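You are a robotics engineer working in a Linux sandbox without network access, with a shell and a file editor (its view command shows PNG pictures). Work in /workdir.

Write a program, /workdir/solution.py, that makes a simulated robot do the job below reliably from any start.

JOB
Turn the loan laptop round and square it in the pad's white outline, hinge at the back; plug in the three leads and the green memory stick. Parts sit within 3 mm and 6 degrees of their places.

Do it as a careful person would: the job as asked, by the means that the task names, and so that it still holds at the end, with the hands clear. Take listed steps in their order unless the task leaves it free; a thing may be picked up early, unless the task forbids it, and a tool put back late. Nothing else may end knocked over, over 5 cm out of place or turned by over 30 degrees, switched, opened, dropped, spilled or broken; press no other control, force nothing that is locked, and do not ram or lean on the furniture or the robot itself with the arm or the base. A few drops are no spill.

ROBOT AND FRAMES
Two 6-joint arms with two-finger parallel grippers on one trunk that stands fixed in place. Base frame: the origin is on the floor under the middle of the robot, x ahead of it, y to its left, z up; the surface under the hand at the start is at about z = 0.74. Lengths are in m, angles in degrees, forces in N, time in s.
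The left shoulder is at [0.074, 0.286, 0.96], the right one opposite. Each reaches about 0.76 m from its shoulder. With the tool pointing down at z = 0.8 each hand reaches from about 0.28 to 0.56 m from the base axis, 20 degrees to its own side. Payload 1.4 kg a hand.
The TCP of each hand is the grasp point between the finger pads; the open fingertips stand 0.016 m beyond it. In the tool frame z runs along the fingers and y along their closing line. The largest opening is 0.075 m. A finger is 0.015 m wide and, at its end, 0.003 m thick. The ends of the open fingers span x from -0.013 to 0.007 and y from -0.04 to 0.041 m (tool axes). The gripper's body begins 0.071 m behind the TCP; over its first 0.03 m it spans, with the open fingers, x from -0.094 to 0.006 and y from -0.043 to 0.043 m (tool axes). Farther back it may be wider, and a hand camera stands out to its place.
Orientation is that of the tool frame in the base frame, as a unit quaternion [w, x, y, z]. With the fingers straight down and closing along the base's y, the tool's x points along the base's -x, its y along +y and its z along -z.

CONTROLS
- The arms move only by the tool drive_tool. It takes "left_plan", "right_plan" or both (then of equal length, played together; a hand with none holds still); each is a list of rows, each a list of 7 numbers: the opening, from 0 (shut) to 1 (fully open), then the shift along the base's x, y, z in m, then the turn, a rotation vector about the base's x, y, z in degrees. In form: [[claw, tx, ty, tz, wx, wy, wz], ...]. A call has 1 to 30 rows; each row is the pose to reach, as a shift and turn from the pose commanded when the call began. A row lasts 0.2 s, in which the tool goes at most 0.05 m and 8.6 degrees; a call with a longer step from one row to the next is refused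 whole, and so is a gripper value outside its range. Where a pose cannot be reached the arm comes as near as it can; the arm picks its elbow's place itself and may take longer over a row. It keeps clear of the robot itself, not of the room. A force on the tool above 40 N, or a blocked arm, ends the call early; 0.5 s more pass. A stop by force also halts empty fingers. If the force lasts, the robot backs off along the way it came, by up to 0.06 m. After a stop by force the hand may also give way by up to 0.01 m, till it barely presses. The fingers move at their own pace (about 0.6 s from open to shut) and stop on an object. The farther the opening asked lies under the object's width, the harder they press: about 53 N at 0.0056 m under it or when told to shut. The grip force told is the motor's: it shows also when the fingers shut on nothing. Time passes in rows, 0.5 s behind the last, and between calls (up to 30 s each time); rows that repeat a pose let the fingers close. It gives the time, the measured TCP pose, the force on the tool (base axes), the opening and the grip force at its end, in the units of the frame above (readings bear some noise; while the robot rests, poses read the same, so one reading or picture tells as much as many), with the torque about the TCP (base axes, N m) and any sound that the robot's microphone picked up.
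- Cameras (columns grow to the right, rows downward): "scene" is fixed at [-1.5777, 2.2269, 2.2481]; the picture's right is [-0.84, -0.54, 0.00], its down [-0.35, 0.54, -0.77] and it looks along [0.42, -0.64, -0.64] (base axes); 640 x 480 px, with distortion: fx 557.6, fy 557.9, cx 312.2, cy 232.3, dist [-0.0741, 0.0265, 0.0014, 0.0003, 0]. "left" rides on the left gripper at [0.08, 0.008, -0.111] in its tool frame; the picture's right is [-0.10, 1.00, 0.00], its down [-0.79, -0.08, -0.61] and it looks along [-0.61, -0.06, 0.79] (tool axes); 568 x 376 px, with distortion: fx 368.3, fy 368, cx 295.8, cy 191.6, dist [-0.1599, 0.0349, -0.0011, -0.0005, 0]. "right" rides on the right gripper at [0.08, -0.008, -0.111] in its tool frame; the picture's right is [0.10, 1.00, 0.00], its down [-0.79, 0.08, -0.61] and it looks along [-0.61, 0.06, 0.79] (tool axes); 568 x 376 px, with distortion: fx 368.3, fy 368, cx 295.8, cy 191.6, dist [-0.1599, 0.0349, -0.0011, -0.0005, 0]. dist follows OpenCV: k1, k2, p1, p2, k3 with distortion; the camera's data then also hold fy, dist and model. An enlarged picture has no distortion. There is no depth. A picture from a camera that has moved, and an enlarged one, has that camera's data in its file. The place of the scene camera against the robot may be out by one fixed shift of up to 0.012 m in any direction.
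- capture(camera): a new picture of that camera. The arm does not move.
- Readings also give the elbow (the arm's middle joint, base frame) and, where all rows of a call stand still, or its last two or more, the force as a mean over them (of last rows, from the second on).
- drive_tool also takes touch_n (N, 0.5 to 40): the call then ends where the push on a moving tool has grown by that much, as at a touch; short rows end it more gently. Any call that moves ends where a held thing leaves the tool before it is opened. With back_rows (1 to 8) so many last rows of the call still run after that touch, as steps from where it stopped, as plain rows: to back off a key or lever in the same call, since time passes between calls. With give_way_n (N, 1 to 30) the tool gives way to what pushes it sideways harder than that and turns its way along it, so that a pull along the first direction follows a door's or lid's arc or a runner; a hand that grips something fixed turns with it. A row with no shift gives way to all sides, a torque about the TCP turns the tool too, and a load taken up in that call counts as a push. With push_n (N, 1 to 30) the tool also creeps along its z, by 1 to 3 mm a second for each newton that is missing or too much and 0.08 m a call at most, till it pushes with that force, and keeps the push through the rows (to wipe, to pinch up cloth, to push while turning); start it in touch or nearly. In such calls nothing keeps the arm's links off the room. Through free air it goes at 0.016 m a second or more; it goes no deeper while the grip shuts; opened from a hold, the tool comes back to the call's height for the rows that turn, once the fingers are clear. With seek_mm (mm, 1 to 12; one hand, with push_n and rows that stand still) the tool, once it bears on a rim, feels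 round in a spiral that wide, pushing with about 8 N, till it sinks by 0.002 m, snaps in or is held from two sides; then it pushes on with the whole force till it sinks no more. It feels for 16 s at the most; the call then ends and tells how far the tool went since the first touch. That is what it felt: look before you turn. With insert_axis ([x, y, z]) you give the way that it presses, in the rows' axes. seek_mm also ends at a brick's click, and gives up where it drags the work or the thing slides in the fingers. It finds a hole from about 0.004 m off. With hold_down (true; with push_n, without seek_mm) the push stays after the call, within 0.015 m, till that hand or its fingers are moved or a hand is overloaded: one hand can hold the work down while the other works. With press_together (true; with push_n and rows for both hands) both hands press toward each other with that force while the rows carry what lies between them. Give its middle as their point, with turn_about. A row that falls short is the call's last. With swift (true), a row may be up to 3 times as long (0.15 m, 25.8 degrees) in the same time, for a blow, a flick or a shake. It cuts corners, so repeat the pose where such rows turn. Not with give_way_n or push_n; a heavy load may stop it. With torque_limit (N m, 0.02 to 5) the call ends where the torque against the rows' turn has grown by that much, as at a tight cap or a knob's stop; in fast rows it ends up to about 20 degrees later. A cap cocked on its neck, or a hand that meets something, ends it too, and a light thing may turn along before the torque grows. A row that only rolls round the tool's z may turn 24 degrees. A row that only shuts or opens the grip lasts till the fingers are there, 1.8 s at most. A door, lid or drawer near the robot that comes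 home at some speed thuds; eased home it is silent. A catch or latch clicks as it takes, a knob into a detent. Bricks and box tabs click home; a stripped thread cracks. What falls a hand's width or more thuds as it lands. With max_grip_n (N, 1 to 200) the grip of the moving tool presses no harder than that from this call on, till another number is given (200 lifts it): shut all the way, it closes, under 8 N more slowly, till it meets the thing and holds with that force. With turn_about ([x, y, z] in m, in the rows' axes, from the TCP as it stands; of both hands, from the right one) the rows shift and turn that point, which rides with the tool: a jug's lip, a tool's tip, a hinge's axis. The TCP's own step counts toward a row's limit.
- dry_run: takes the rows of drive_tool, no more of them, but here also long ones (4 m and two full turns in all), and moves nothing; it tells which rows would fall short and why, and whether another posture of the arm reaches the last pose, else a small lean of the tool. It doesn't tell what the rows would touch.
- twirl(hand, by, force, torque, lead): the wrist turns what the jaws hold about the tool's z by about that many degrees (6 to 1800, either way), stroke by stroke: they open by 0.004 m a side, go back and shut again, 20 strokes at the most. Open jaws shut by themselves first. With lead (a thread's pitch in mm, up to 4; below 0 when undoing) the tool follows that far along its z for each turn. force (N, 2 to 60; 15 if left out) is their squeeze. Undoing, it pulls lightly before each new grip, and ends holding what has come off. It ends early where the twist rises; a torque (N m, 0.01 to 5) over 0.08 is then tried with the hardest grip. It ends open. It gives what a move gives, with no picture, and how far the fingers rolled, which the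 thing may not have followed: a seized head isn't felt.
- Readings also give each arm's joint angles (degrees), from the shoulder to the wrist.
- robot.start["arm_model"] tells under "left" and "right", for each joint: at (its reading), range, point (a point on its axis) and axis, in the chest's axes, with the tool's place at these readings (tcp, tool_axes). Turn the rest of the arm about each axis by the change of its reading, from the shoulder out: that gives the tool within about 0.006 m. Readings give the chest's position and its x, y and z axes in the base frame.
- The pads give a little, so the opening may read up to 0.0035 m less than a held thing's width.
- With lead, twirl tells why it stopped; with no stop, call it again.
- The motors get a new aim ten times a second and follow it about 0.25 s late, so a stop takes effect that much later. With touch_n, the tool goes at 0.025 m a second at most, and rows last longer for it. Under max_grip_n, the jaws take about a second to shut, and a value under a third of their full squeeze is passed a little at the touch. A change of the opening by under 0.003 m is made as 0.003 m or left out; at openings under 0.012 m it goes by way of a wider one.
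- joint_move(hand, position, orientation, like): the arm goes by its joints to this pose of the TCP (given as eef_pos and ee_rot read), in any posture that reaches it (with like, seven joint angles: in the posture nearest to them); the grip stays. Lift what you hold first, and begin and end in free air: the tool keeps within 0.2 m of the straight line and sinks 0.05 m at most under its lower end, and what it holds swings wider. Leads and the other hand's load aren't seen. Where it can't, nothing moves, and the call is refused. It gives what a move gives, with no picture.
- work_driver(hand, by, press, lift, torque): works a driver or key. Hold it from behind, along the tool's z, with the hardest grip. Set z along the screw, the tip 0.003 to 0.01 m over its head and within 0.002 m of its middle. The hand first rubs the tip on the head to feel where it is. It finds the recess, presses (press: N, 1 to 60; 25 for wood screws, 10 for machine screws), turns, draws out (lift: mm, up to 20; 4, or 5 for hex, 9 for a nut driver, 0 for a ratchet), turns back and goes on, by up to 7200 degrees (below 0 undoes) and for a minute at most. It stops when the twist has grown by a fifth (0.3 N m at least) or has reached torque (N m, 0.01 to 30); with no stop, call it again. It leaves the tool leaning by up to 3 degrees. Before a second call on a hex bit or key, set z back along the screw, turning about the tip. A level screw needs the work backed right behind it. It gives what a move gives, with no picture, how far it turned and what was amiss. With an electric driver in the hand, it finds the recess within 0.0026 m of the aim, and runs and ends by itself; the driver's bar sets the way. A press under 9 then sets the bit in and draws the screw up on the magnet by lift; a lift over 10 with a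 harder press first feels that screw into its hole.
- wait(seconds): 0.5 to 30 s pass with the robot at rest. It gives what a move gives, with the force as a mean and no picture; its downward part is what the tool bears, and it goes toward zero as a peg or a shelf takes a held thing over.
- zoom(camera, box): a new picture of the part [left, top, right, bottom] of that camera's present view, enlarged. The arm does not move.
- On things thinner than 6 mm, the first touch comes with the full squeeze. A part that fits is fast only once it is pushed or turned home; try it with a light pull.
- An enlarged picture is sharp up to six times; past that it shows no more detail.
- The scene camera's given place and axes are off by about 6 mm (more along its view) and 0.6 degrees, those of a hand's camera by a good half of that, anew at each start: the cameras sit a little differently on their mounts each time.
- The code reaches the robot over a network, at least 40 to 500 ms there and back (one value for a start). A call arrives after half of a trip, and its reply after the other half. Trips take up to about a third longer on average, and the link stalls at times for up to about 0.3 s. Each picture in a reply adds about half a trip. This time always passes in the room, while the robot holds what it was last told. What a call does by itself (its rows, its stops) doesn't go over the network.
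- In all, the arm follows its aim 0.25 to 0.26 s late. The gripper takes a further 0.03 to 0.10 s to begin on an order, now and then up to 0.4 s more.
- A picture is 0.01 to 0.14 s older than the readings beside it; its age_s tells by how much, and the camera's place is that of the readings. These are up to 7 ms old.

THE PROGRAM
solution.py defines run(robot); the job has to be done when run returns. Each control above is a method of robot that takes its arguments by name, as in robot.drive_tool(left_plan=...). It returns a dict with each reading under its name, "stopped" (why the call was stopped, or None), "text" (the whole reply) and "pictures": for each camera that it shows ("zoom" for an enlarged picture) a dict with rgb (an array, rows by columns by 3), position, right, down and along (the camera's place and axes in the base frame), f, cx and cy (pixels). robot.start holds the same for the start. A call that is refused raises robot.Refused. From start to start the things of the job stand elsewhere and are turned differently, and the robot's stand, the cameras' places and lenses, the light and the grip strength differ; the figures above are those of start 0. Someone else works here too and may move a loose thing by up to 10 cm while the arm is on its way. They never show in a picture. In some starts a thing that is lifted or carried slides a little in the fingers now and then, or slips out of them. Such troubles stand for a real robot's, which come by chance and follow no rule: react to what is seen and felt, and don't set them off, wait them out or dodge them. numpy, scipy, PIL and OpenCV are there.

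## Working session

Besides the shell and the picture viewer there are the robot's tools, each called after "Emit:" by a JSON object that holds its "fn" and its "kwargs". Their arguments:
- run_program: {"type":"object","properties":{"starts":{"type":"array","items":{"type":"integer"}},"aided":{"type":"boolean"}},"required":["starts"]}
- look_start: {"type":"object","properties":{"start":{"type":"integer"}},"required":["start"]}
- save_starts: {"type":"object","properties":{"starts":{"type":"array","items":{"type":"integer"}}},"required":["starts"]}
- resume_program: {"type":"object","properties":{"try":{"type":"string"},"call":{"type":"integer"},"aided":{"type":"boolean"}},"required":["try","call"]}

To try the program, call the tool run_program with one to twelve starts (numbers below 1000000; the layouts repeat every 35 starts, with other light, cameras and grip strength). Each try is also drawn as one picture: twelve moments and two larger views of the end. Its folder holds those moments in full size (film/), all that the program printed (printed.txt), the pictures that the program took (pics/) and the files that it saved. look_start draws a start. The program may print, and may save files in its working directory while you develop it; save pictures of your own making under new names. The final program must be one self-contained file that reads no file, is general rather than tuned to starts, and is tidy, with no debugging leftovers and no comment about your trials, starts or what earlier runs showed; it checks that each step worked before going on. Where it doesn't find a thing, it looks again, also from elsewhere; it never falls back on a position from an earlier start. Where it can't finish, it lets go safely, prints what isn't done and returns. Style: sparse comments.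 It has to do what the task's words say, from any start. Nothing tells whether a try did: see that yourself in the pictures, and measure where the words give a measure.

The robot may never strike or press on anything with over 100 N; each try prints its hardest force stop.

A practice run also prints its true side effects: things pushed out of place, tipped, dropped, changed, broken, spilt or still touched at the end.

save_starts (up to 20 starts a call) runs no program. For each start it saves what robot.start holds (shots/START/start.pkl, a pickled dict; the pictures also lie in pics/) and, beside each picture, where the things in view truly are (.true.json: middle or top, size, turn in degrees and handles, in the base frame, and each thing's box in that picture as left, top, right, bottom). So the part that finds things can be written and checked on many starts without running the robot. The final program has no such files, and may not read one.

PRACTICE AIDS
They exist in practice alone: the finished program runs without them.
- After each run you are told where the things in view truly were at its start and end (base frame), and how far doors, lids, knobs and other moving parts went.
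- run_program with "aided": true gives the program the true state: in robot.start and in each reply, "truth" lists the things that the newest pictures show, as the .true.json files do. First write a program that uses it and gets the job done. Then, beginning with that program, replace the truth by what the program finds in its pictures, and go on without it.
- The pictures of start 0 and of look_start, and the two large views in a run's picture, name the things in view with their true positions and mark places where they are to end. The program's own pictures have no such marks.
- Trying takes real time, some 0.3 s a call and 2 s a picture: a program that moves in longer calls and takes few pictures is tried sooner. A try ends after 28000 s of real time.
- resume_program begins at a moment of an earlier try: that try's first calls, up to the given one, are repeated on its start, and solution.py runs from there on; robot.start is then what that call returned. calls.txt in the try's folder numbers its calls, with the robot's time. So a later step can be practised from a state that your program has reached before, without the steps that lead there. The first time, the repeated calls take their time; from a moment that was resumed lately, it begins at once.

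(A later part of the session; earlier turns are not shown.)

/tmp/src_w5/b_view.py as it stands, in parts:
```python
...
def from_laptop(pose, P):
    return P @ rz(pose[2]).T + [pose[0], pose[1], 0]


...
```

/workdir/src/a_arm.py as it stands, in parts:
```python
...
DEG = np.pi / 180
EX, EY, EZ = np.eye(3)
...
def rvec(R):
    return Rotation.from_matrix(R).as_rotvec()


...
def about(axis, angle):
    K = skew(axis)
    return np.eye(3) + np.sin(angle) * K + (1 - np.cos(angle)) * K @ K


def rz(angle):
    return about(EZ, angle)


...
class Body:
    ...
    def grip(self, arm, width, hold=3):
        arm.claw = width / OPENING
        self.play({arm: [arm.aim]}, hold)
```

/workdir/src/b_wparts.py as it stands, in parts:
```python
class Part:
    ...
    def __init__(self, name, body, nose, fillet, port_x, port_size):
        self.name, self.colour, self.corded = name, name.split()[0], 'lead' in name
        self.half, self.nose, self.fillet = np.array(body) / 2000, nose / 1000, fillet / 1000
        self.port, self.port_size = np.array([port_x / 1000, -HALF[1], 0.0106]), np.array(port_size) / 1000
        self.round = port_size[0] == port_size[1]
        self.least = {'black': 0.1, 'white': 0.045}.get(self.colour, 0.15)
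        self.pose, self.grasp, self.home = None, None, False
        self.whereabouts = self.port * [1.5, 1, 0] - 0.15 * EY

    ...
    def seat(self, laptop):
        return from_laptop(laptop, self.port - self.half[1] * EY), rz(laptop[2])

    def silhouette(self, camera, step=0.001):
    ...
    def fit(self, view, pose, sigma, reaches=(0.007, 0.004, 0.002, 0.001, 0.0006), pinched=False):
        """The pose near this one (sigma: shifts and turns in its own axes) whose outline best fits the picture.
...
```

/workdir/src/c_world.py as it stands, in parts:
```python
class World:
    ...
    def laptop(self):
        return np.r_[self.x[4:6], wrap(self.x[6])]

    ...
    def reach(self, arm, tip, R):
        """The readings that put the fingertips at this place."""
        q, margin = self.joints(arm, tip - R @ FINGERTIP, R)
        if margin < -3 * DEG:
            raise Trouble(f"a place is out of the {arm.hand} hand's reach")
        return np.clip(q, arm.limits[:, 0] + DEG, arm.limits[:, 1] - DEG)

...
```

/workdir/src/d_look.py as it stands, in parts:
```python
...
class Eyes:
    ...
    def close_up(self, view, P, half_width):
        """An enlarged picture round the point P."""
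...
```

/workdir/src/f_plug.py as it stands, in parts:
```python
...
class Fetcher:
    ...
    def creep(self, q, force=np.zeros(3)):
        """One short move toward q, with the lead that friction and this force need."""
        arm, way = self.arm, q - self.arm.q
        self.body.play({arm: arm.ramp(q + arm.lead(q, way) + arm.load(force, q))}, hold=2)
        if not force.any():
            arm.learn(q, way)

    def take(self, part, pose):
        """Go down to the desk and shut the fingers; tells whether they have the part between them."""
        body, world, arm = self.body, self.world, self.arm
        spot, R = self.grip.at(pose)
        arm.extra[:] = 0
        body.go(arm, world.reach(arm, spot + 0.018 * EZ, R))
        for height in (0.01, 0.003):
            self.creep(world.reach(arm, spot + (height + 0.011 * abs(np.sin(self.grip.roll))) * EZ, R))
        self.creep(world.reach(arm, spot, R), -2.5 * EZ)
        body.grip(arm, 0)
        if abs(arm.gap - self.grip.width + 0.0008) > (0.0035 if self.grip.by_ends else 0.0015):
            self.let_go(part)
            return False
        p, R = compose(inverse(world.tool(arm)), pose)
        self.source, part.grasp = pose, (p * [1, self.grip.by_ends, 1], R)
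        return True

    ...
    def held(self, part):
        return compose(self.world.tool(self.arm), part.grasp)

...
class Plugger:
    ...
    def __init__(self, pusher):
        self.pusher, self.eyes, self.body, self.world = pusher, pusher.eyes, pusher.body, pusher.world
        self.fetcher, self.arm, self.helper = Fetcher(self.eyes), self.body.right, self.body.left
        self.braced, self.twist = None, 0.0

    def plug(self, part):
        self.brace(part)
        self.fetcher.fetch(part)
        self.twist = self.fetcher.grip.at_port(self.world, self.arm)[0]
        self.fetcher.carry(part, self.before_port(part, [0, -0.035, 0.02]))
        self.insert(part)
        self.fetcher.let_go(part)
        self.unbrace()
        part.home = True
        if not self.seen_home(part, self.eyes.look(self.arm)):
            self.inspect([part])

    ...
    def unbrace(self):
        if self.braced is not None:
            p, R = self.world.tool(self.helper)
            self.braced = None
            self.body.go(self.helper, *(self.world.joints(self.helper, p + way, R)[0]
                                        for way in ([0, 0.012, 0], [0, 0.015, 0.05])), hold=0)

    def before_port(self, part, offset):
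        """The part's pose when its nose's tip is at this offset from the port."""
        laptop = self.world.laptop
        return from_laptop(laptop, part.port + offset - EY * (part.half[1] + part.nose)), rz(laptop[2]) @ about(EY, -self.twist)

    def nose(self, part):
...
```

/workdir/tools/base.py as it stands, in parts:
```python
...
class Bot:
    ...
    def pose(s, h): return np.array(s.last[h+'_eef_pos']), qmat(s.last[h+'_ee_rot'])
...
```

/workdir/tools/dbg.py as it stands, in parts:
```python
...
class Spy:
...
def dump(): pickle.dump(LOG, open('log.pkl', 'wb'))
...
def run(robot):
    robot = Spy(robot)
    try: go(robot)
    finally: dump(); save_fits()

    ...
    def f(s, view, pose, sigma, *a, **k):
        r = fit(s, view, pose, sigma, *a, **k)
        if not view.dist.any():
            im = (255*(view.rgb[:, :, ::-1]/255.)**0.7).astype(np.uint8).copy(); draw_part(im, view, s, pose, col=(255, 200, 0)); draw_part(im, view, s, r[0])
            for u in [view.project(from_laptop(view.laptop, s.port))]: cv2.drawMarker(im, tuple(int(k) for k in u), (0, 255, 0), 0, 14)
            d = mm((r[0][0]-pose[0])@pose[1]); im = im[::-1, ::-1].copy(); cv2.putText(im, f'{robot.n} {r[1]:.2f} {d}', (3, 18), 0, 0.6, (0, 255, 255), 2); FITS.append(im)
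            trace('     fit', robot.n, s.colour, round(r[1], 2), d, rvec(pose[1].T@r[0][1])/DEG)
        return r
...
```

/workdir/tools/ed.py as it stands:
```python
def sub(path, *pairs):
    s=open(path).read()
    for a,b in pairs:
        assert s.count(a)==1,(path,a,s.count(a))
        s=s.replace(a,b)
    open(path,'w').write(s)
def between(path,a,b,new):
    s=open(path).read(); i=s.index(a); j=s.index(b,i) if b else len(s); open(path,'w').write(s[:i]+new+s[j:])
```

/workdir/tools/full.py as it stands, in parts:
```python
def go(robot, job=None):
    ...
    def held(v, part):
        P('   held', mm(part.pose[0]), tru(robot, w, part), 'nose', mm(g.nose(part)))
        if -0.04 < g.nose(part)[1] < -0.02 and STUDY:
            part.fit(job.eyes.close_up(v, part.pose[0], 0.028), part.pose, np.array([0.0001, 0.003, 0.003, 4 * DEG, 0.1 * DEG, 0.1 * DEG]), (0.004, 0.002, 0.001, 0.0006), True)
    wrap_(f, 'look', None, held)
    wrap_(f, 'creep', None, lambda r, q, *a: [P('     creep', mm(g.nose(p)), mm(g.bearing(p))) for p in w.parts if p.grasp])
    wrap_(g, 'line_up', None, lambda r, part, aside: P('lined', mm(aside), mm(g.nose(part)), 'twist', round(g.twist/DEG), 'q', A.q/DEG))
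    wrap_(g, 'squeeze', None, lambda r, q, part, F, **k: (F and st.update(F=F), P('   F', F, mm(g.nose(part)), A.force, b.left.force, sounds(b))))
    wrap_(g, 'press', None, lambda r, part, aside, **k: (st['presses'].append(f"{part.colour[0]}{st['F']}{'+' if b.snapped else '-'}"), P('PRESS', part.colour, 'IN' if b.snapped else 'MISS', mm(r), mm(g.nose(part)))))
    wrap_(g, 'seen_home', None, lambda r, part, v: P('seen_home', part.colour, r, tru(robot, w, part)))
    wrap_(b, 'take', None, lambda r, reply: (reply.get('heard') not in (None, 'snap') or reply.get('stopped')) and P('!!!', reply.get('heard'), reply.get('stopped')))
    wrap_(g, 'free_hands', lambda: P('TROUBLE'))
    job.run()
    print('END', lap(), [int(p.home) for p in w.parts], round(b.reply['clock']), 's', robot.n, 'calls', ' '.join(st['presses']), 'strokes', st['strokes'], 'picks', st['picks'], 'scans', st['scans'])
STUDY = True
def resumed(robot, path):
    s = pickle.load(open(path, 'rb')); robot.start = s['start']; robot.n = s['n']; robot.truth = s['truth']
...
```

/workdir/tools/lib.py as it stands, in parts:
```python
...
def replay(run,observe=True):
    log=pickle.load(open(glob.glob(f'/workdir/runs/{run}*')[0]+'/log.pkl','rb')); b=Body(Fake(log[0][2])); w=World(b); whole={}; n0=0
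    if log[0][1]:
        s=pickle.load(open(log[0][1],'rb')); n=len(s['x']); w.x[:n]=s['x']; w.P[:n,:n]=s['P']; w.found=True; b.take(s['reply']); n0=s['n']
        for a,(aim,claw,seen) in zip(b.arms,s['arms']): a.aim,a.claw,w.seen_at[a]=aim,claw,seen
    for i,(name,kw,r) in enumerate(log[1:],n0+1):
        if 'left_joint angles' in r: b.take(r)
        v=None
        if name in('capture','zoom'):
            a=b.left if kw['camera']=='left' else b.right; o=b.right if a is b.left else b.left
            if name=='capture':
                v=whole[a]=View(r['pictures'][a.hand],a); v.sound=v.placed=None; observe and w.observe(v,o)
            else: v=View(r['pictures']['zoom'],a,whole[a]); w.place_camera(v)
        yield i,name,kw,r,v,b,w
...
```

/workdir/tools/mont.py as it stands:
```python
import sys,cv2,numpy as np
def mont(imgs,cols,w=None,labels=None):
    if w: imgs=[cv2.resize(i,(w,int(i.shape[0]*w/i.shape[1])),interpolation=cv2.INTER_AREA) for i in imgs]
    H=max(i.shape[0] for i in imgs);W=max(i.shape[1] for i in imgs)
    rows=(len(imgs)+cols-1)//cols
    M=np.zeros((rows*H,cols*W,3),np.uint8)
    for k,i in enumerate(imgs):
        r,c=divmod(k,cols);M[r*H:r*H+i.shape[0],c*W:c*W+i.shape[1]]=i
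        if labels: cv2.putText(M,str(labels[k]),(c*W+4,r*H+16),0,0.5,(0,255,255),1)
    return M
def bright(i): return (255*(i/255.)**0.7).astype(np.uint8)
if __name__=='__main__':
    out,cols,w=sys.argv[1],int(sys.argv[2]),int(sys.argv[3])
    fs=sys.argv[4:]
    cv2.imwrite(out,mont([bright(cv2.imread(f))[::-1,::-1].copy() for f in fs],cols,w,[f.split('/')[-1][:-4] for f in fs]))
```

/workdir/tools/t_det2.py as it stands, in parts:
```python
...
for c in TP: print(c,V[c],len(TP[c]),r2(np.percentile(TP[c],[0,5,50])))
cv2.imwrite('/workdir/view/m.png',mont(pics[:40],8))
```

```bash
cd /workdir && for r in 026_start12 026_start7 026_start25 026_start21; do echo $r; ./sh $r 1 4000 " look \|creep" | grep -B1 "fit " | grep -A1 "held" | grep "fit " | cut -c1-100 | paste - - | cut -c1-150; done; ./sh 026_start25 1 4000 " look \|fit " | grep -A45 "===== yellow" | tail -41 | cut -c1-110
```

```text
026_start12
 fit 201 black 0.73 [-0. 0.6 0.4] [ 0. 0. -0.]	 fit 205 black 0.36 [-0. 0.4 0.9] [ 0.3 0. -0. ]
 fit 252 yellow 1.0 [0. 2. 0.2] [ 0.1 0. -0. ]	 fit 256 yellow 1.0 [ 0. -0.8 -1.5] [ 0.2 0. -0. ]
 fit 303 white 0.69 [0. 1.1 0. ] [ 0. 0. -0.]	 fit 307 white 1.0 [-0. 0.1 -0.2] [-0.4 -0. 0. ]
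 fit 354 green 1.0 [0. 0.8 0.3] [ 0.5 0. -0. ]	 fit 358 green 0.97 [-0. -0.8 -1.2] [ 0.1 0. -0. ]
026_start7
 fit 185 black 0.82 [-0. -0.2 -0.1] [-0. 0. 0.]	 fit 189 black 0.55 [ 0. -0.1 -0.5] [-0.2 0. -0. ]
 fit 235 yellow 1.0 [-0. -0.4 -0.1] [-0.1 -0. 0. ]	 fit 239 yellow 1.0 [-0. -0.5 -1.6] [-0.5 0. -0. ]
 fit 288 white 1.0 [0. 2. 0.1] [ 0. 0. -0.]	 fit 292 white 1.0 [-0. -0.8 -1.8] [-0.8 0. -0. ]
 fit 350 green 1.0 [-0. 0.7 0.2] [ 0.4 -0. 0. ]	 fit 354 green 0.74 [-0. -0.7 -1.9] [-2.4 -0. 0. ]
026_start25
 fit 135 black 1.0 [0. 0.5 0.1] [ 0. 0. -0.]	 fit 139 black 0.36 [0. 0.5 1.4] [ 0.5 0. -0. ]
 fit 189 yellow 0.93 [-0. 0.7 0.2] [ 0. -0. 0.]	 fit 193 yellow 0.93 [ 0. -0.3 -1.4] [-0.2 -0. 0. ]
 fit 217 yellow 1.0 [ 0. -0.1 0.1] [ 1.1 -0. -0. ]	 fit 264 white 0.85 [0. 1.5 0.1] [ 0. -0. 0.]
 fit 268 white 1.0 [-0. -0.8 -1.6] [ 0.2 -0. 0. ]	 fit 316 green 1.0 [-0. 0.3 0.2] [ 0.3 -0. 0. ]
 fit 320 green 1.0 [ 0. -0.6 -1.1] [ 0.4 -0. 0. ]	
026_start21
 fit 102 black 1.0 [ 0. -2.9 -0.3] [-0.1 -0. -0. ]	 fit 106 black 0.82 [ 0. -0.4 -1.3] [-0.5 -0. 0. ]
 fit 154 yellow 1.0 [0. 0.8 0. ] [ 0. 0. -0.]	 fit 158 yellow 1.0 [ 0. -1. -1.9] [ 0. 0. -0.]
 fit 206 white 1.0 [ 0. -0.3 -0. ] [ 0. 0. -0.]	 fit 210 white 1.0 [ 0. -0.3 -1.5] [-1.9 0. -0. ]
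 fit 255 green 1.0 [-0. -0.7 0.1] [ 0.3 0. -0. ]	 fit 259 green 0.94 [-0. -0.7 -0.8] [ 0.2 0. -0. ]
189 gauged [ 44.8 -301.8 5.8] ([ 45.1, -304.5, 6. ], 5.0, 90)
192 held [ 32. -218.9 11.9] ([ 33. , -225.5, 11. ], 0.0, 90) nose [ 1.6 -30.9 -0. ]
194 creep [ 0.8 -21.1 6.2] [0.8 1.5]
195 creep [ 0.7 -17.7 5.7] [0.7 1.8]
196 creep [ -0.6 -13.4 0. ] [-0.6 -2.9]
197 creep [ 0.1 -11. 1.4] [ 0.1 -1.1]
198 creep [-1.3 -9. 0.8] [-1.3 -1.2]
199 held [ 29.6 -198.3 11.4] ([ 30. , -203.5, 12. ], 0.0, 90) nose [-1.4 -9.3 0.4]
200 creep [-0.1 -6.6 1.2] [-0.1 -0.5]
201 creep [-1.9 -4.7 0.5] [-1.9 -0.7]
202 creep [ 3.1 -4.1 3.5] [3.1 2.5]
203 creep [-0.6 -2.7 3.2] [-0.6 2.5]
204 creep [ 0.4 -2.3 2.9] [0.4 2.3]
205 creep [-0. 1.3 2.1] [-0. 2.5]
205 lined [0. 0.] [-0. 1.3 2.1] twist 0 q [ 19.1 69.5 47.8 50.5 53.2 -66.3]
206 F 2 [-2.8 5.1 -1.5] [-3.7 -3.5 0.5] [-0.8 1.5 0.5] []
207 F 4 [-2.9 5.9 -1.4] [-1.9 -4.6 0.2] [1.7 1.7 0.2] []
208 F 6 [-3.1 6.7 -0.4] [ 4.2 -5.1 -0.7] [1.1 2.8 2.9] []
209 F 9 [-3.6 8. -0.3] [ 2.3 -8.2 0.5] [-0.7 6.6 3.4] []
210 F 12 [-4. 9.1 -0.1] [ -0.3 -13.9 0.8] [-0.5 9.5 4.8] []
211 F 15 [-4. 10.6 0. ] [ -7.2 -18.7 2.2] [-1.9 13.8 4.7] []
212 F 18 [-5. 11.4 1.4] [ 5.3 -18. 1.7] [-1.2 14.7 4.4] []
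213 F 0 [-2.5 4.5 -1.8] [ 4.1 0.1 -0.3] [-3.6 1.8 1.4] []
213 PRESS yellow MISS [-2.8 -1. ] [-2.5 4.5 -1.8]
216 held [ 30.9 -216. 8.9] ([ 30. , -217.5, 9. ], 1.0, 90) nose [ 0.3 -26.8 -1.3]
218 creep [ -3.3 -21.4 -0.7] [-3.3 -5.4]
219 creep [ 1. -17. 3.8] [1. 0.1]
220 creep [ 1.6 -11.9 2.6] [ 1.6 -0. ]
221 creep [ 0.9 -10.9 1.9] [ 0.9 -0.5]
222 creep [-0.1 -8.3 0.8] [-0.1 -1. ]
223 held [ 30.7 -197.4 11.4] ([ 31. , -202.5, 12. ], 0.0, 90) nose [-0. -8.6 0.8]
224 creep [ 2. -5.3 4.1] [2. 2.8]
225 creep [-1. -4.2 -0.1] [-1. -1.1]
226 creep [-0.8 -5.2 -1.1] [-0.8 -2.4]
227 creep [ 0.8 -6. 1.2] [ 0.8 -0.3]
228 creep [ 0.2 -2.8 0.3] [ 0.2 -0.4]
229 creep [-1.9 0.5 -0.7] [-1.9 -0.6]
230 creep [-1.1 3.1 0.4] [-1.1 0.9]
230 lined [0. 0.] [-1.1 3.1 0.4] twist 0 q [ 19.4 70. 47.2 50.8 53.4 -65.9]
231 F 2 [-0.2 7.2 0. ] [-5.3 -3. 0.2] [-1.6 0.6 0.1] []
232 F 4 [-0.4 9.7 0. ] [-5.7 -5.1 0.9] [-2.2 0.8 1.2] []
```

View /workdir/runs/026_start12/fits0.png

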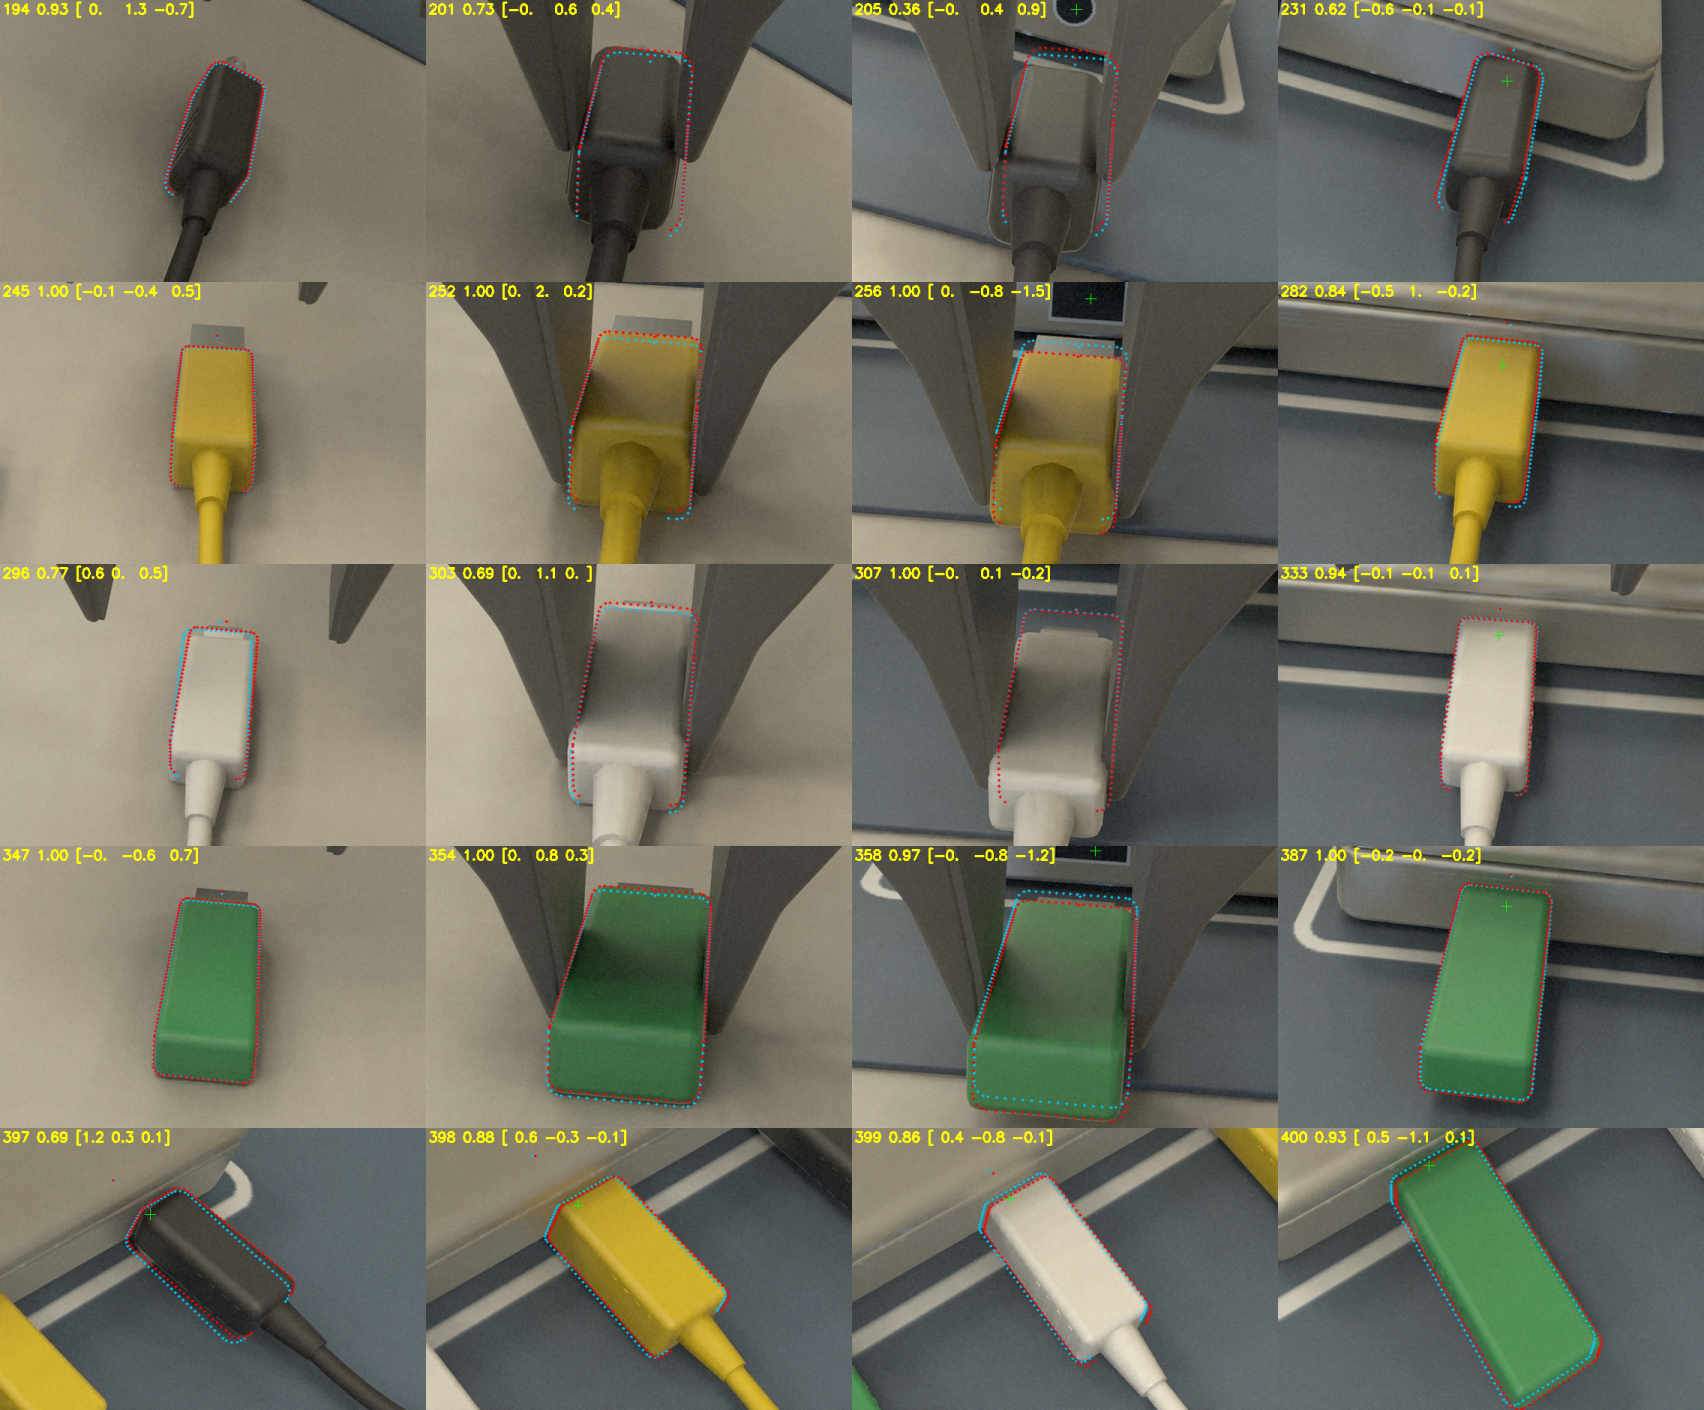

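```bash
cd /workdir && cat > /tmp/a.py <<'E'
from lib import *
np.set_printoptions(precision=2,suppress=True,linewidth=200)
ims=[]
for i,name,kw,r,v,b,w in replay('026_start12',observe=False):
    if name=='capture' and i in (251,255,262,302,306,313,353,357):
        p=r['pictures']['right']; print(i,b.right.gap,v.mount*1000,rvec(v.mount_axes)/DEG,p.get('age_s'),b.right.force)
        im=cv2.resize(bright(v.rgb[100:230,235:355,::-1]),None,fx=3.5,fy=3.5,interpolation=cv2.INTER_CUBIC)[::-1,::-1].copy()
        for y in range(0,455,35): im[y,::4]=(0,255,255)
        cv2.putText(im,str(i),(3,18),0,0.6,(0,255,255),2); ims.append(im)
    if name=='zoom' and i in (252,256,303,307): print('  zoom',i,kw['box'],v.f,v.c,v.mount*1000,rvec(v.mount_axes)/DEG)
cv2.imwrite('/workdir/view/m.png',mont(ims,4))
E
./py /tmp/a.py
```

```text
251 0.0141 [  80.23   -7.88 -111.22] [-30.5  -27.73  81.07] 0.022 [-2.   0.2  1.6]
  zoom 252 [224, 118, 365, 211] [1465.8 1465.8] [288.9 297.4] [  80.23   -7.88 -111.22] [-30.5  -27.73  81.07]
255 0.0141 [  80.53   -7.94 -111.14] [-30.44 -27.75  81.11] 0.043 [ 0.6 -0.5  1.2]
  zoom 256 [223, 125, 363, 218] [1475.7 1475.7] [295.2 269.8] [  80.53   -7.94 -111.14] [-30.44 -27.75  81.11]
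262 0.0141 [  80.23   -7.81 -111.25] [-30.55 -27.74  81.09] 0.029 [-0.5 -0.9  0.4]
302 0.0129 [  80.35   -7.56 -110.88] [-30.53 -27.73  81.13] 0.044 [-2.7 -0.5  1.5]
  zoom 303 [221, 116, 366, 211] [1424.9 1424.9] [292.9 298.5] [  80.35   -7.56 -110.88] [-30.53 -27.73  81.13]
306 0.0129 [  80.14   -7.9  -110.83] [-30.52 -27.73  81.03] 0.022 [-3.4 -0.3 -0.3]
  zoom 307 [220, 125, 364, 220] [1437.3 1437.3] [298.9 263.7] [  80.14   -7.9  -110.83] [-30.52 -27.73  81.03]
313 0.0129 [  80.24   -7.72 -111.12] [-30.51 -27.72  81.08] 0.027 [-3.  -1.4  0.6]
353 0.0169 [  79.95   -8.1  -110.89] [-30.53 -27.68  81.02] 0.049 [ 0.3 -0.1  2.3]
357 0.0169 [  80.29   -7.87 -110.92] [-30.5  -27.73  81.01] 0.04 [-1.1 -0.8  0.5]
```

View /workdir/view/m.png

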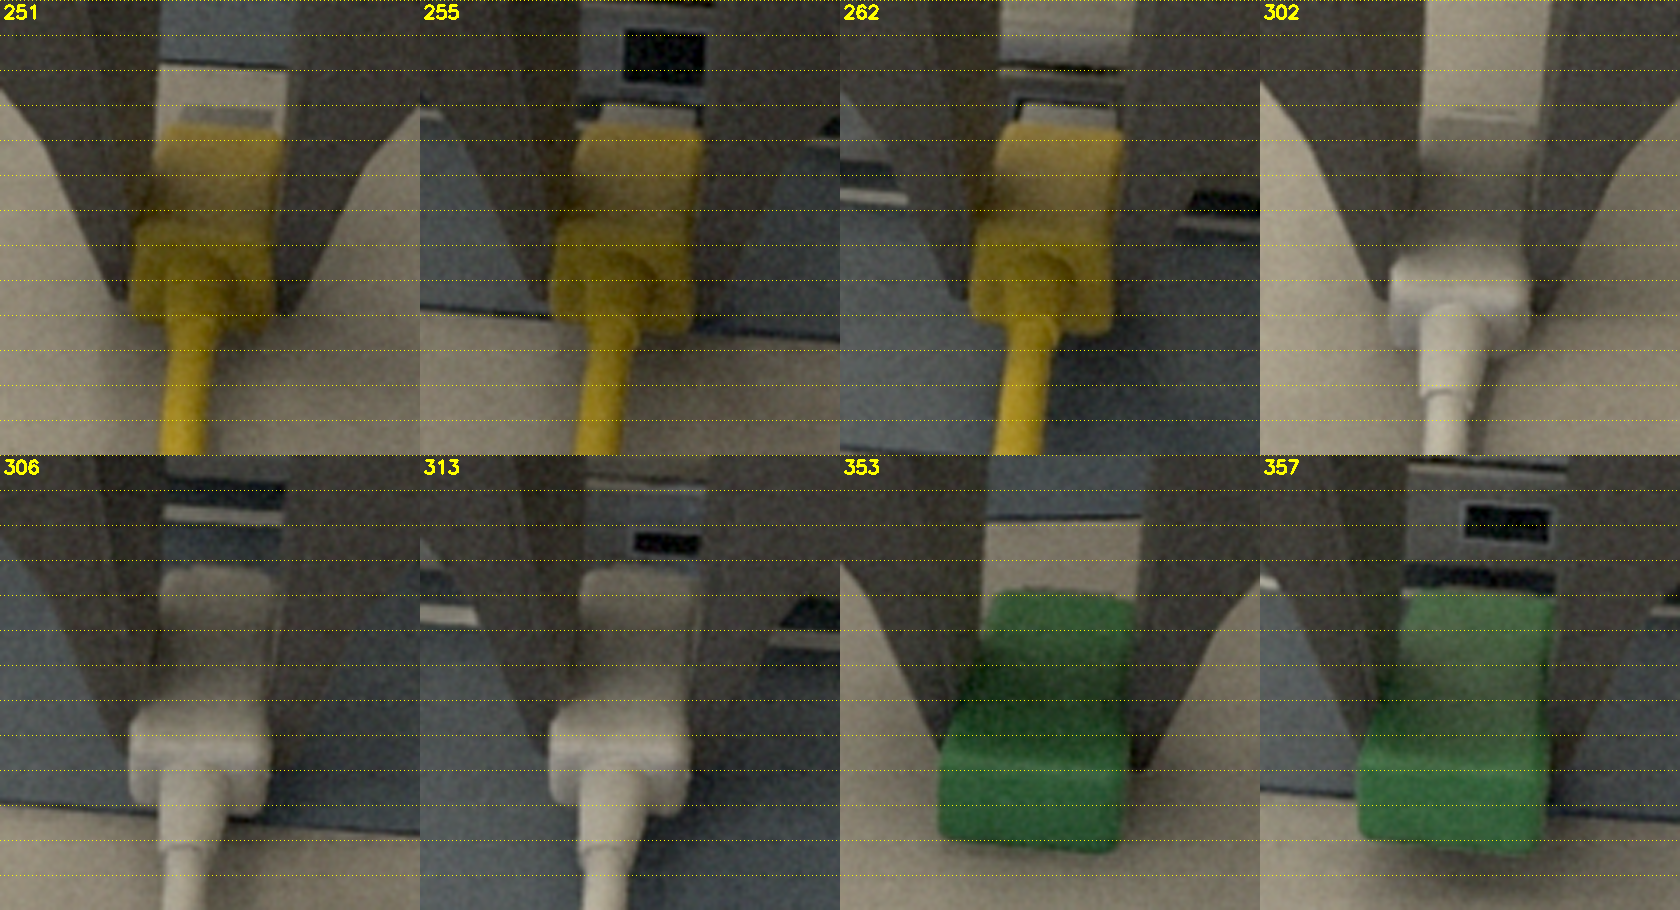

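```bash
cd /workdir && cat > /tmp/e.py <<'E'
from ed import *
sub('src/b_wparts.py',
("        self.pose, self.grasp, self.home = None, None, False\n","        self.pose, self.grasp, self.home, self.twist = None, None, False, 0.0\n"),
("self.half[1] * EY), rz(laptop[2])\n","self.half[1] * EY), rz(laptop[2]) @ about(EY, -self.twist)\n"))
sub('src/f_plug.py',
("        self.braced, self.twist = None, 0.0\n","        self.braced = None\n"),
("        self.twist = self.fetcher","        part.twist = self.fetcher"),
("""        laptop = self.world.laptop
        return from_laptop(laptop, part.port + offset - EY * (part.half[1] + part.nose)), rz(laptop[2]) @ about(EY, -self.twist)
""","""        p, R = part.seat(self.world.laptop)
        return p + rz(self.world.laptop[2]) @ (offset - part.nose * EY), R
"""),
("""        self.creep(world.reach(arm, spot, R), -2.5 * EZ)
        body.grip(arm, 0)
""","""        self.creep(world.reach(arm, spot, R), -2.5 * EZ)
        if self.grip.roll:
            body.grip(arm, self.grip.width + 0.007)
            self.creep(world.reach(arm, spot, R), -3.5 * EZ)
        body.grip(arm, 0)
"""))
sub('tools/full.py',
("g.twist","part.twist"),
("""            part.fit(job.eyes.close_up(v, part.pose[0], 0.028), part.pose, np.array""","""            pose = f.held(part); z = job.eyes.close_up(v, pose[0], 0.028); PAIRS.append((robot.n, part.colour, z.p, z.R, pose))
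            part.fit(z, pose, np.array"""),
("STUDY = True\n","STUDY = True; PAIRS = []\n"),
("    job.run()\n","    job.run(); pickle.dump(PAIRS, open('pairs.pkl', 'wb'))\n"))
E
./py /tmp/e.py && ./mk && echo ok
```

```text
ok
```

Emit:
{"fn": "run_program", "kwargs": {"starts": [44,51,58,48,73,99,102,115], "aided": true}}

```text
start 44: the program ran to its end; ended at 443 s after 310 calls; force stops 0; side effects: none; picture: runs/027_start44/film.png
truly, at the start (base frame, m): loan laptop middle [0.339, 0.28, 0.751], turned -170.0 degrees; black power plug middle [0.484, -0.077, 0.746], turned -8.0 degrees; yellow network plug middle [0.422, -0.12, 0.746], turned -3.0 degrees; white screen plug middle [0.369, -0.096, 0.745], turned -3.0 degrees; green memory stick middle [0.222, -0.153, 0.745], turned 29.0 degrees; loan laptop lid middle [0.339, 0.281, 0.764], turned to -0.0 degrees (shut 0.0, open 110.0); white screen lead middle [0.497, -0.255, 0.743]; yellow network lead middle [0.54, -0.22, 0.743]; black power lead middle [0.574, -0.148, 0.743]
truly, at the end (base frame, m): loan laptop middle [0.37, 0.195, 0.751], turned -90.0 degrees; green memory stick middle [0.296, 0.015, 0.752], turned 0.0 degrees; loan laptop lid middle [0.368, 0.195, 0.764], turned to -0.0 degrees (shut 0.0, open 110.0); white screen lead middle [0.486, -0.179, 0.743]
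truly, parts that move: loan laptop lid turns from 0 (shut) to 110 (open) degrees: -0 at the start, -0 to -0 on the way, -0 at the end
END lap [0.2 0.1] -0.0 true (array([-0.,  0.]), 0.0) [1, 1, 1, 1] 442 s 310 calls b15+ y12+ w15+ g15+ strokes 7 picks 4 scans 7

start 51: the program ran to its end; ended at 494 s after 333 calls; force stops 0; side effects: none; picture: runs/027_start51/film.png
truly, at the start (base frame, m): loan laptop middle [0.38, 0.125, 0.751], turned 157.0 degrees; black power plug middle [0.519, -0.174, 0.746], turned -7.0 degrees; yellow network plug middle [0.44, -0.224, 0.746], turned -3.0 degrees; white screen plug middle [0.372, -0.25, 0.745], turned 4.0 degrees; green memory stick middle [0.217, -0.219, 0.745], turned 11.0 degrees; loan laptop lid middle [0.38, 0.126, 0.764], turned to -0.0 degrees (shut 0.0, open 110.0); white screen lead middle [0.507, -0.386, 0.743]; yellow network lead middle [0.548, -0.326, 0.743]; black power lead middle [0.585, -0.253, 0.743]
truly, at the end (base frame, m): loan laptop middle [0.37, 0.094, 0.751], turned -90.0 degrees; black power plug middle [0.517, -0.149, 0.746], turned -10.0 degrees; yellow network plug middle [0.401, -0.081, 0.752], turned 2.0 degrees; white screen plug middle [0.349, -0.084, 0.752], turned 0.0 degrees; green memory stick middle [0.297, -0.085, 0.752], turned 1.0 degrees; white screen lead middle [0.486, -0.278, 0.743]; yellow network lead middle [0.53, -0.233, 0.744]; loan laptop lid middle [0.369, 0.094, 0.764], turned to -0.0 degrees (shut 0.0, open 110.0); black power lead middle [0.583, -0.233, 0.743]
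truly, parts that move: loan laptop lid turns from 0 (shut) to 110 (open) degrees: -0 at the start, -0 to -0 on the way, -0 at the end
Trouble: a move ended early: left hand out of reach, approached as far as the arm can
Trouble: a move ended early: left hand out of reach, approached as far as the arm can
Trouble: a move ended early: left hand out of reach, approached as far as the arm can
Trouble: a move ended early: left hand out of reach, approached as far as the arm can
Not done: the black power lead is not plugged in.
END lap [ 0.  -0.6] 0.1 true (array([-0., -1.]), 0.0) [0, 1, 1, 1] 494 s 333 calls y15+ w9+ g9+ strokes 9 picks 4 scans 4

start 58: the program ran to its end; ended at 529 s after 338 calls; force stops 0; side effects: none; picture: runs/027_start58/film.png
truly, at the start (base frame, m): loan laptop middle [0.361, 0.09, 0.751], turned 62.0 degrees; black power plug middle [0.492, -0.237, 0.746], turned -1.0 degrees; yellow network plug middle [0.396, -0.212, 0.746], turned 4.0 degrees; white screen plug middle [0.328, -0.208, 0.745], turned -5.0 degrees; green memory stick middle [0.236, -0.18, 0.745], turned -35.0 degrees; loan laptop lid middle [0.362, 0.089, 0.764], turned to -0.0 degrees (shut 0.0, open 110.0); white screen lead middle [0.485, -0.353, 0.743]; yellow network lead middle [0.534, -0.313, 0.743]; black power lead middle [0.586, -0.279, 0.743]
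truly, at the end (base frame, m): loan laptop middle [0.37, 0.095, 0.751], turned -90.0 degrees; black power plug middle [0.454, -0.082, 0.752], turned 3.0 degrees; yellow network plug middle [0.402, -0.08, 0.752], turned 2.0 degrees; green memory stick middle [0.298, -0.085, 0.752], turned 0.0 degrees; white screen lead middle [0.489, -0.281, 0.743]; loan laptop lid middle [0.369, 0.095, 0.764], turned to -0.0 degrees (shut 0.0, open 110.0); yellow network lead middle [0.53, -0.232, 0.744]
truly, parts that move: loan laptop lid turns from 0 (shut) to 110 (open) degrees: -0 at the start, -0 to -0 on the way, -0 at the end
END lap [-0.2 -0.7] 0.4 true (array([-0.,  0.]), 0.0) [1, 1, 1, 1] 529 s 338 calls b18+ y12+ w12+ g12+ strokes 10 picks 5 scans 5

start 48: the program ran to its end; ended at 539 s after 326 calls; force stops 0; side effects: none; picture: runs/027_start48/film.png
truly, at the start (base frame, m): loan laptop middle [0.539, 0.406, 0.751], turned -70.0 degrees; black power plug middle [0.58, -0.19, 0.746], turned 0.0 degrees; yellow network plug middle [0.519, -0.154, 0.746], turned 3.0 degrees; white screen plug middle [0.455, -0.202, 0.745], turned -6.0 degrees; green memory stick middle [0.286, -0.169, 0.745], turned 12.0 degrees; loan laptop lid middle [0.538, 0.405, 0.764], turned to -0.0 degrees (shut 0.0, open 110.0); white screen lead middle [0.595, -0.331, 0.743]
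truly, at the end (base frame, m): loan laptop middle [0.472, 0.145, 0.751], turned -90.0 degrees; black power plug middle [0.556, -0.031, 0.752], turned 3.0 degrees; yellow network plug middle [0.503, -0.03, 0.752], turned 1.0 degrees; white screen plug middle [0.451, -0.033, 0.752], turned 0.0 degrees; green memory stick middle [0.399, -0.034, 0.752], turned 0.0 degrees; loan laptop lid middle [0.471, 0.145, 0.764], turned to -0.0 degrees (shut 0.0, open 110.0); white screen lead middle [0.586, -0.229, 0.744]
truly, parts that move: loan laptop lid turns from 0 (shut) to 110 (open) degrees: -0 at the start, -0 to -0 on the way, -0 at the end
Trouble: the pad and the laptop were not found
END lap [1.7 0.3] 0.3 true (array([ 2., -0.]), 0.0) [1, 1, 1, 1] 539 s 326 calls b12+ y15+ w15+ g15+ strokes 6 picks 4 scans 6

start 73: the program ran to its end; ended at 770 s after 485 calls; force stops 0; side effects: none; picture: runs/027_start73/film.png
truly, at the start (base frame, m): loan laptop middle [0.466, 0.186, 0.751], turned -132.0 degrees; black power plug middle [0.524, -0.237, 0.746], turned -6.0 degrees; yellow network plug middle [0.484, -0.297, 0.746], turned -8.0 degrees; white screen plug middle [0.38, -0.255, 0.745], turned -2.0 degrees; green memory stick middle [0.277, -0.262, 0.745], turned 4.0 degrees; loan laptop lid middle [0.465, 0.187, 0.764], turned to -0.0 degrees (shut 0.0, open 110.0); white screen lead middle [0.538, -0.404, 0.743]; black power lead middle [0.623, -0.301, 0.743]; yellow network lead middle [0.597, -0.386, 0.743]
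truly, at the end (base frame, m): loan laptop middle [0.419, 0.045, 0.751], turned -89.0 degrees; black power plug middle [0.63, -0.077, 0.751], turned -61.0 degrees; yellow network plug middle [0.45, -0.13, 0.752], turned 0.0 degrees; white screen plug middle [0.398, -0.134, 0.751], turned 1.0 degrees; green memory stick middle [0.346, -0.135, 0.751], turned 1.0 degrees; white screen lead middle [0.539, -0.33, 0.743]; yellow network lead middle [0.581, -0.28, 0.744]
truly, parts that move: loan laptop lid turns from 0 (shut) to 110 (open) degrees: -0 at the start, -0 to -0 on the way, -0 at the end
Trouble: a move ended early: left hand out of reach, approached as far as the arm can
Trouble: a move ended early: left hand out of reach, approached as far as the arm can
Trouble: a move ended early: left hand out of reach, approached as far as the arm can
Trouble: a move ended early: left hand out of reach, approached as far as the arm can
Trouble: a place is out of the right hand's reach
Trouble: a place is out of the right hand's reach
Trouble: a move ended early: left hand out of reach, approached as far as the arm can
Not done: the black power lead is not plugged in.
END lap [-1.   0.1] 0.4 true (array([-1.,  0.]), 1.0) [0, 1, 1, 1] 770 s 484 calls y12+ w9+ g15+ strokes 16 picks 5 scans 7

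start 99: the program ran to its end; ended at 477 s after 320 calls; force stops 0; side effects: none; picture: runs/027_start99/film.png
truly, at the start (base frame, m): loan laptop middle [0.491, 0.219, 0.751], turned 173.0 degrees; black power plug middle [0.565, -0.156, 0.746], turned 0.0 degrees; yellow network plug middle [0.506, -0.169, 0.746], turned 5.0 degrees; white screen plug middle [0.47, -0.184, 0.745], turned 1.0 degrees; green memory stick middle [0.41, -0.142, 0.745], turned -8.0 degrees; loan laptop lid middle [0.492, 0.221, 0.764], turned to -0.0 degrees (shut 0.0, open 110.0); white screen lead middle [0.602, -0.327, 0.743]
truly, at the end (base frame, m): loan laptop middle [0.47, 0.145, 0.751], turned -90.0 degrees; black power plug middle [0.554, -0.032, 0.752], turned 3.0 degrees; yellow network plug middle [0.501, -0.03, 0.752], turned 1.0 degrees; white screen plug middle [0.449, -0.033, 0.752], turned 0.0 degrees; green memory stick middle [0.397, -0.034, 0.752], turned 0.0 degrees; loan laptop lid middle [0.469, 0.145, 0.764], turned to -0.0 degrees (shut 0.0, open 110.0); white screen lead middle [0.586, -0.228, 0.744]
truly, parts that move: loan laptop lid turns from 0 (shut) to 110 (open) degrees: -0 at the start, -0 to -0 on the way, -0 at the end
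END lap [0.3 0.5] 0.0 true (array([-0., -0.]), 0.0) [1, 1, 1, 1] 477 s 320 calls b15+ y15+ w15+ g15+ strokes 9 picks 4 scans 6

start 102: the program ran to its end; ended at 431 s after 334 calls; force stops 0; side effects: none; picture: runs/027_start102/film.png
truly, at the start (base frame, m): loan laptop middle [0.49, 0.337, 0.751], turned -89.0 degrees; black power plug middle [0.605, -0.101, 0.746], turned 3.0 degrees; yellow network plug middle [0.536, -0.095, 0.746], turned 8.0 degrees; white screen plug middle [0.449, -0.125, 0.745], turned 7.0 degrees; green memory stick middle [0.361, -0.129, 0.745], turned -33.0 degrees; loan laptop lid middle [0.489, 0.337, 0.764], turned to -0.0 degrees (shut 0.0, open 110.0); white screen lead middle [0.596, -0.269, 0.743]
truly, at the end (base frame, m): loan laptop middle [0.47, 0.196, 0.751], turned -90.0 degrees; black power plug middle [0.554, 0.019, 0.752], turned 3.0 degrees; white screen plug middle [0.449, 0.018, 0.752], turned 0.0 degrees; green memory stick middle [0.397, 0.017, 0.752], turned 0.0 degrees; loan laptop lid middle [0.469, 0.196, 0.764], turned to -0.0 degrees (shut 0.0, open 110.0)
truly, parts that move: loan laptop lid turns from 0 (shut) to 110 (open) degrees: -0 at the start, -0 to -0 on the way, -0 at the end
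END lap [0.9 1.3] 0.0 true (array([-0.,  1.]), 0.0) [1, 1, 1, 1] 430 s 334 calls b15+ y27- y15+ w15+ g15+ strokes 5 picks 4 scans 5

start 115: the program ran to its end; ended at 419 s after 323 calls; force stops 0; side effects: none; picture: runs/027_start115/film.png
truly, at the start (base frame, m): loan laptop middle [0.411, 0.143, 0.751], turned -107.0 degrees; black power plug middle [0.479, -0.269, 0.746], turned 7.0 degrees; yellow network plug middle [0.436, -0.301, 0.746], turned 7.0 degrees; white screen plug middle [0.343, -0.299, 0.745], turned 6.0 degrees; green memory stick middle [0.234, -0.24, 0.745], turned -16.0 degrees; loan laptop lid middle [0.41, 0.144, 0.764], turned to -0.0 degrees (shut 0.0, open 110.0); white screen lead middle [0.496, -0.431, 0.743]; yellow network lead middle [0.555, -0.392, 0.743]; black power lead middle [0.581, -0.318, 0.743]
truly, at the end (base frame, m): loan laptop middle [0.37, 0.045, 0.751], turned -90.0 degrees; black power plug middle [0.453, -0.132, 0.752], turned 3.0 degrees; yellow network plug middle [0.4, -0.13, 0.752], turned 1.0 degrees; white screen plug middle [0.348, -0.133, 0.752], turned 0.0 degrees; green memory stick middle [0.296, -0.134, 0.752], turned 0.0 degrees; white screen lead middle [0.485, -0.327, 0.744]; yellow network lead middle [0.529, -0.279, 0.744]; black power lead middle [0.571, -0.235, 0.746]; loan laptop lid middle [0.369, 0.045, 0.764], turned to -0.0 degrees (shut 0.0, open 110.0)
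truly, parts that move: loan laptop lid turns from 0 (shut) to 110 (open) degrees: -0 at the start, -0 to -0 on the way, -0 at the end
END lap [ 0.1 -0.6] -0.2 true (array([-0.,  0.]), 0.0) [1, 1, 1, 1] 418 s 323 calls b15+ y15+ w12+ g12+ strokes 6 picks 5 scans 6
```

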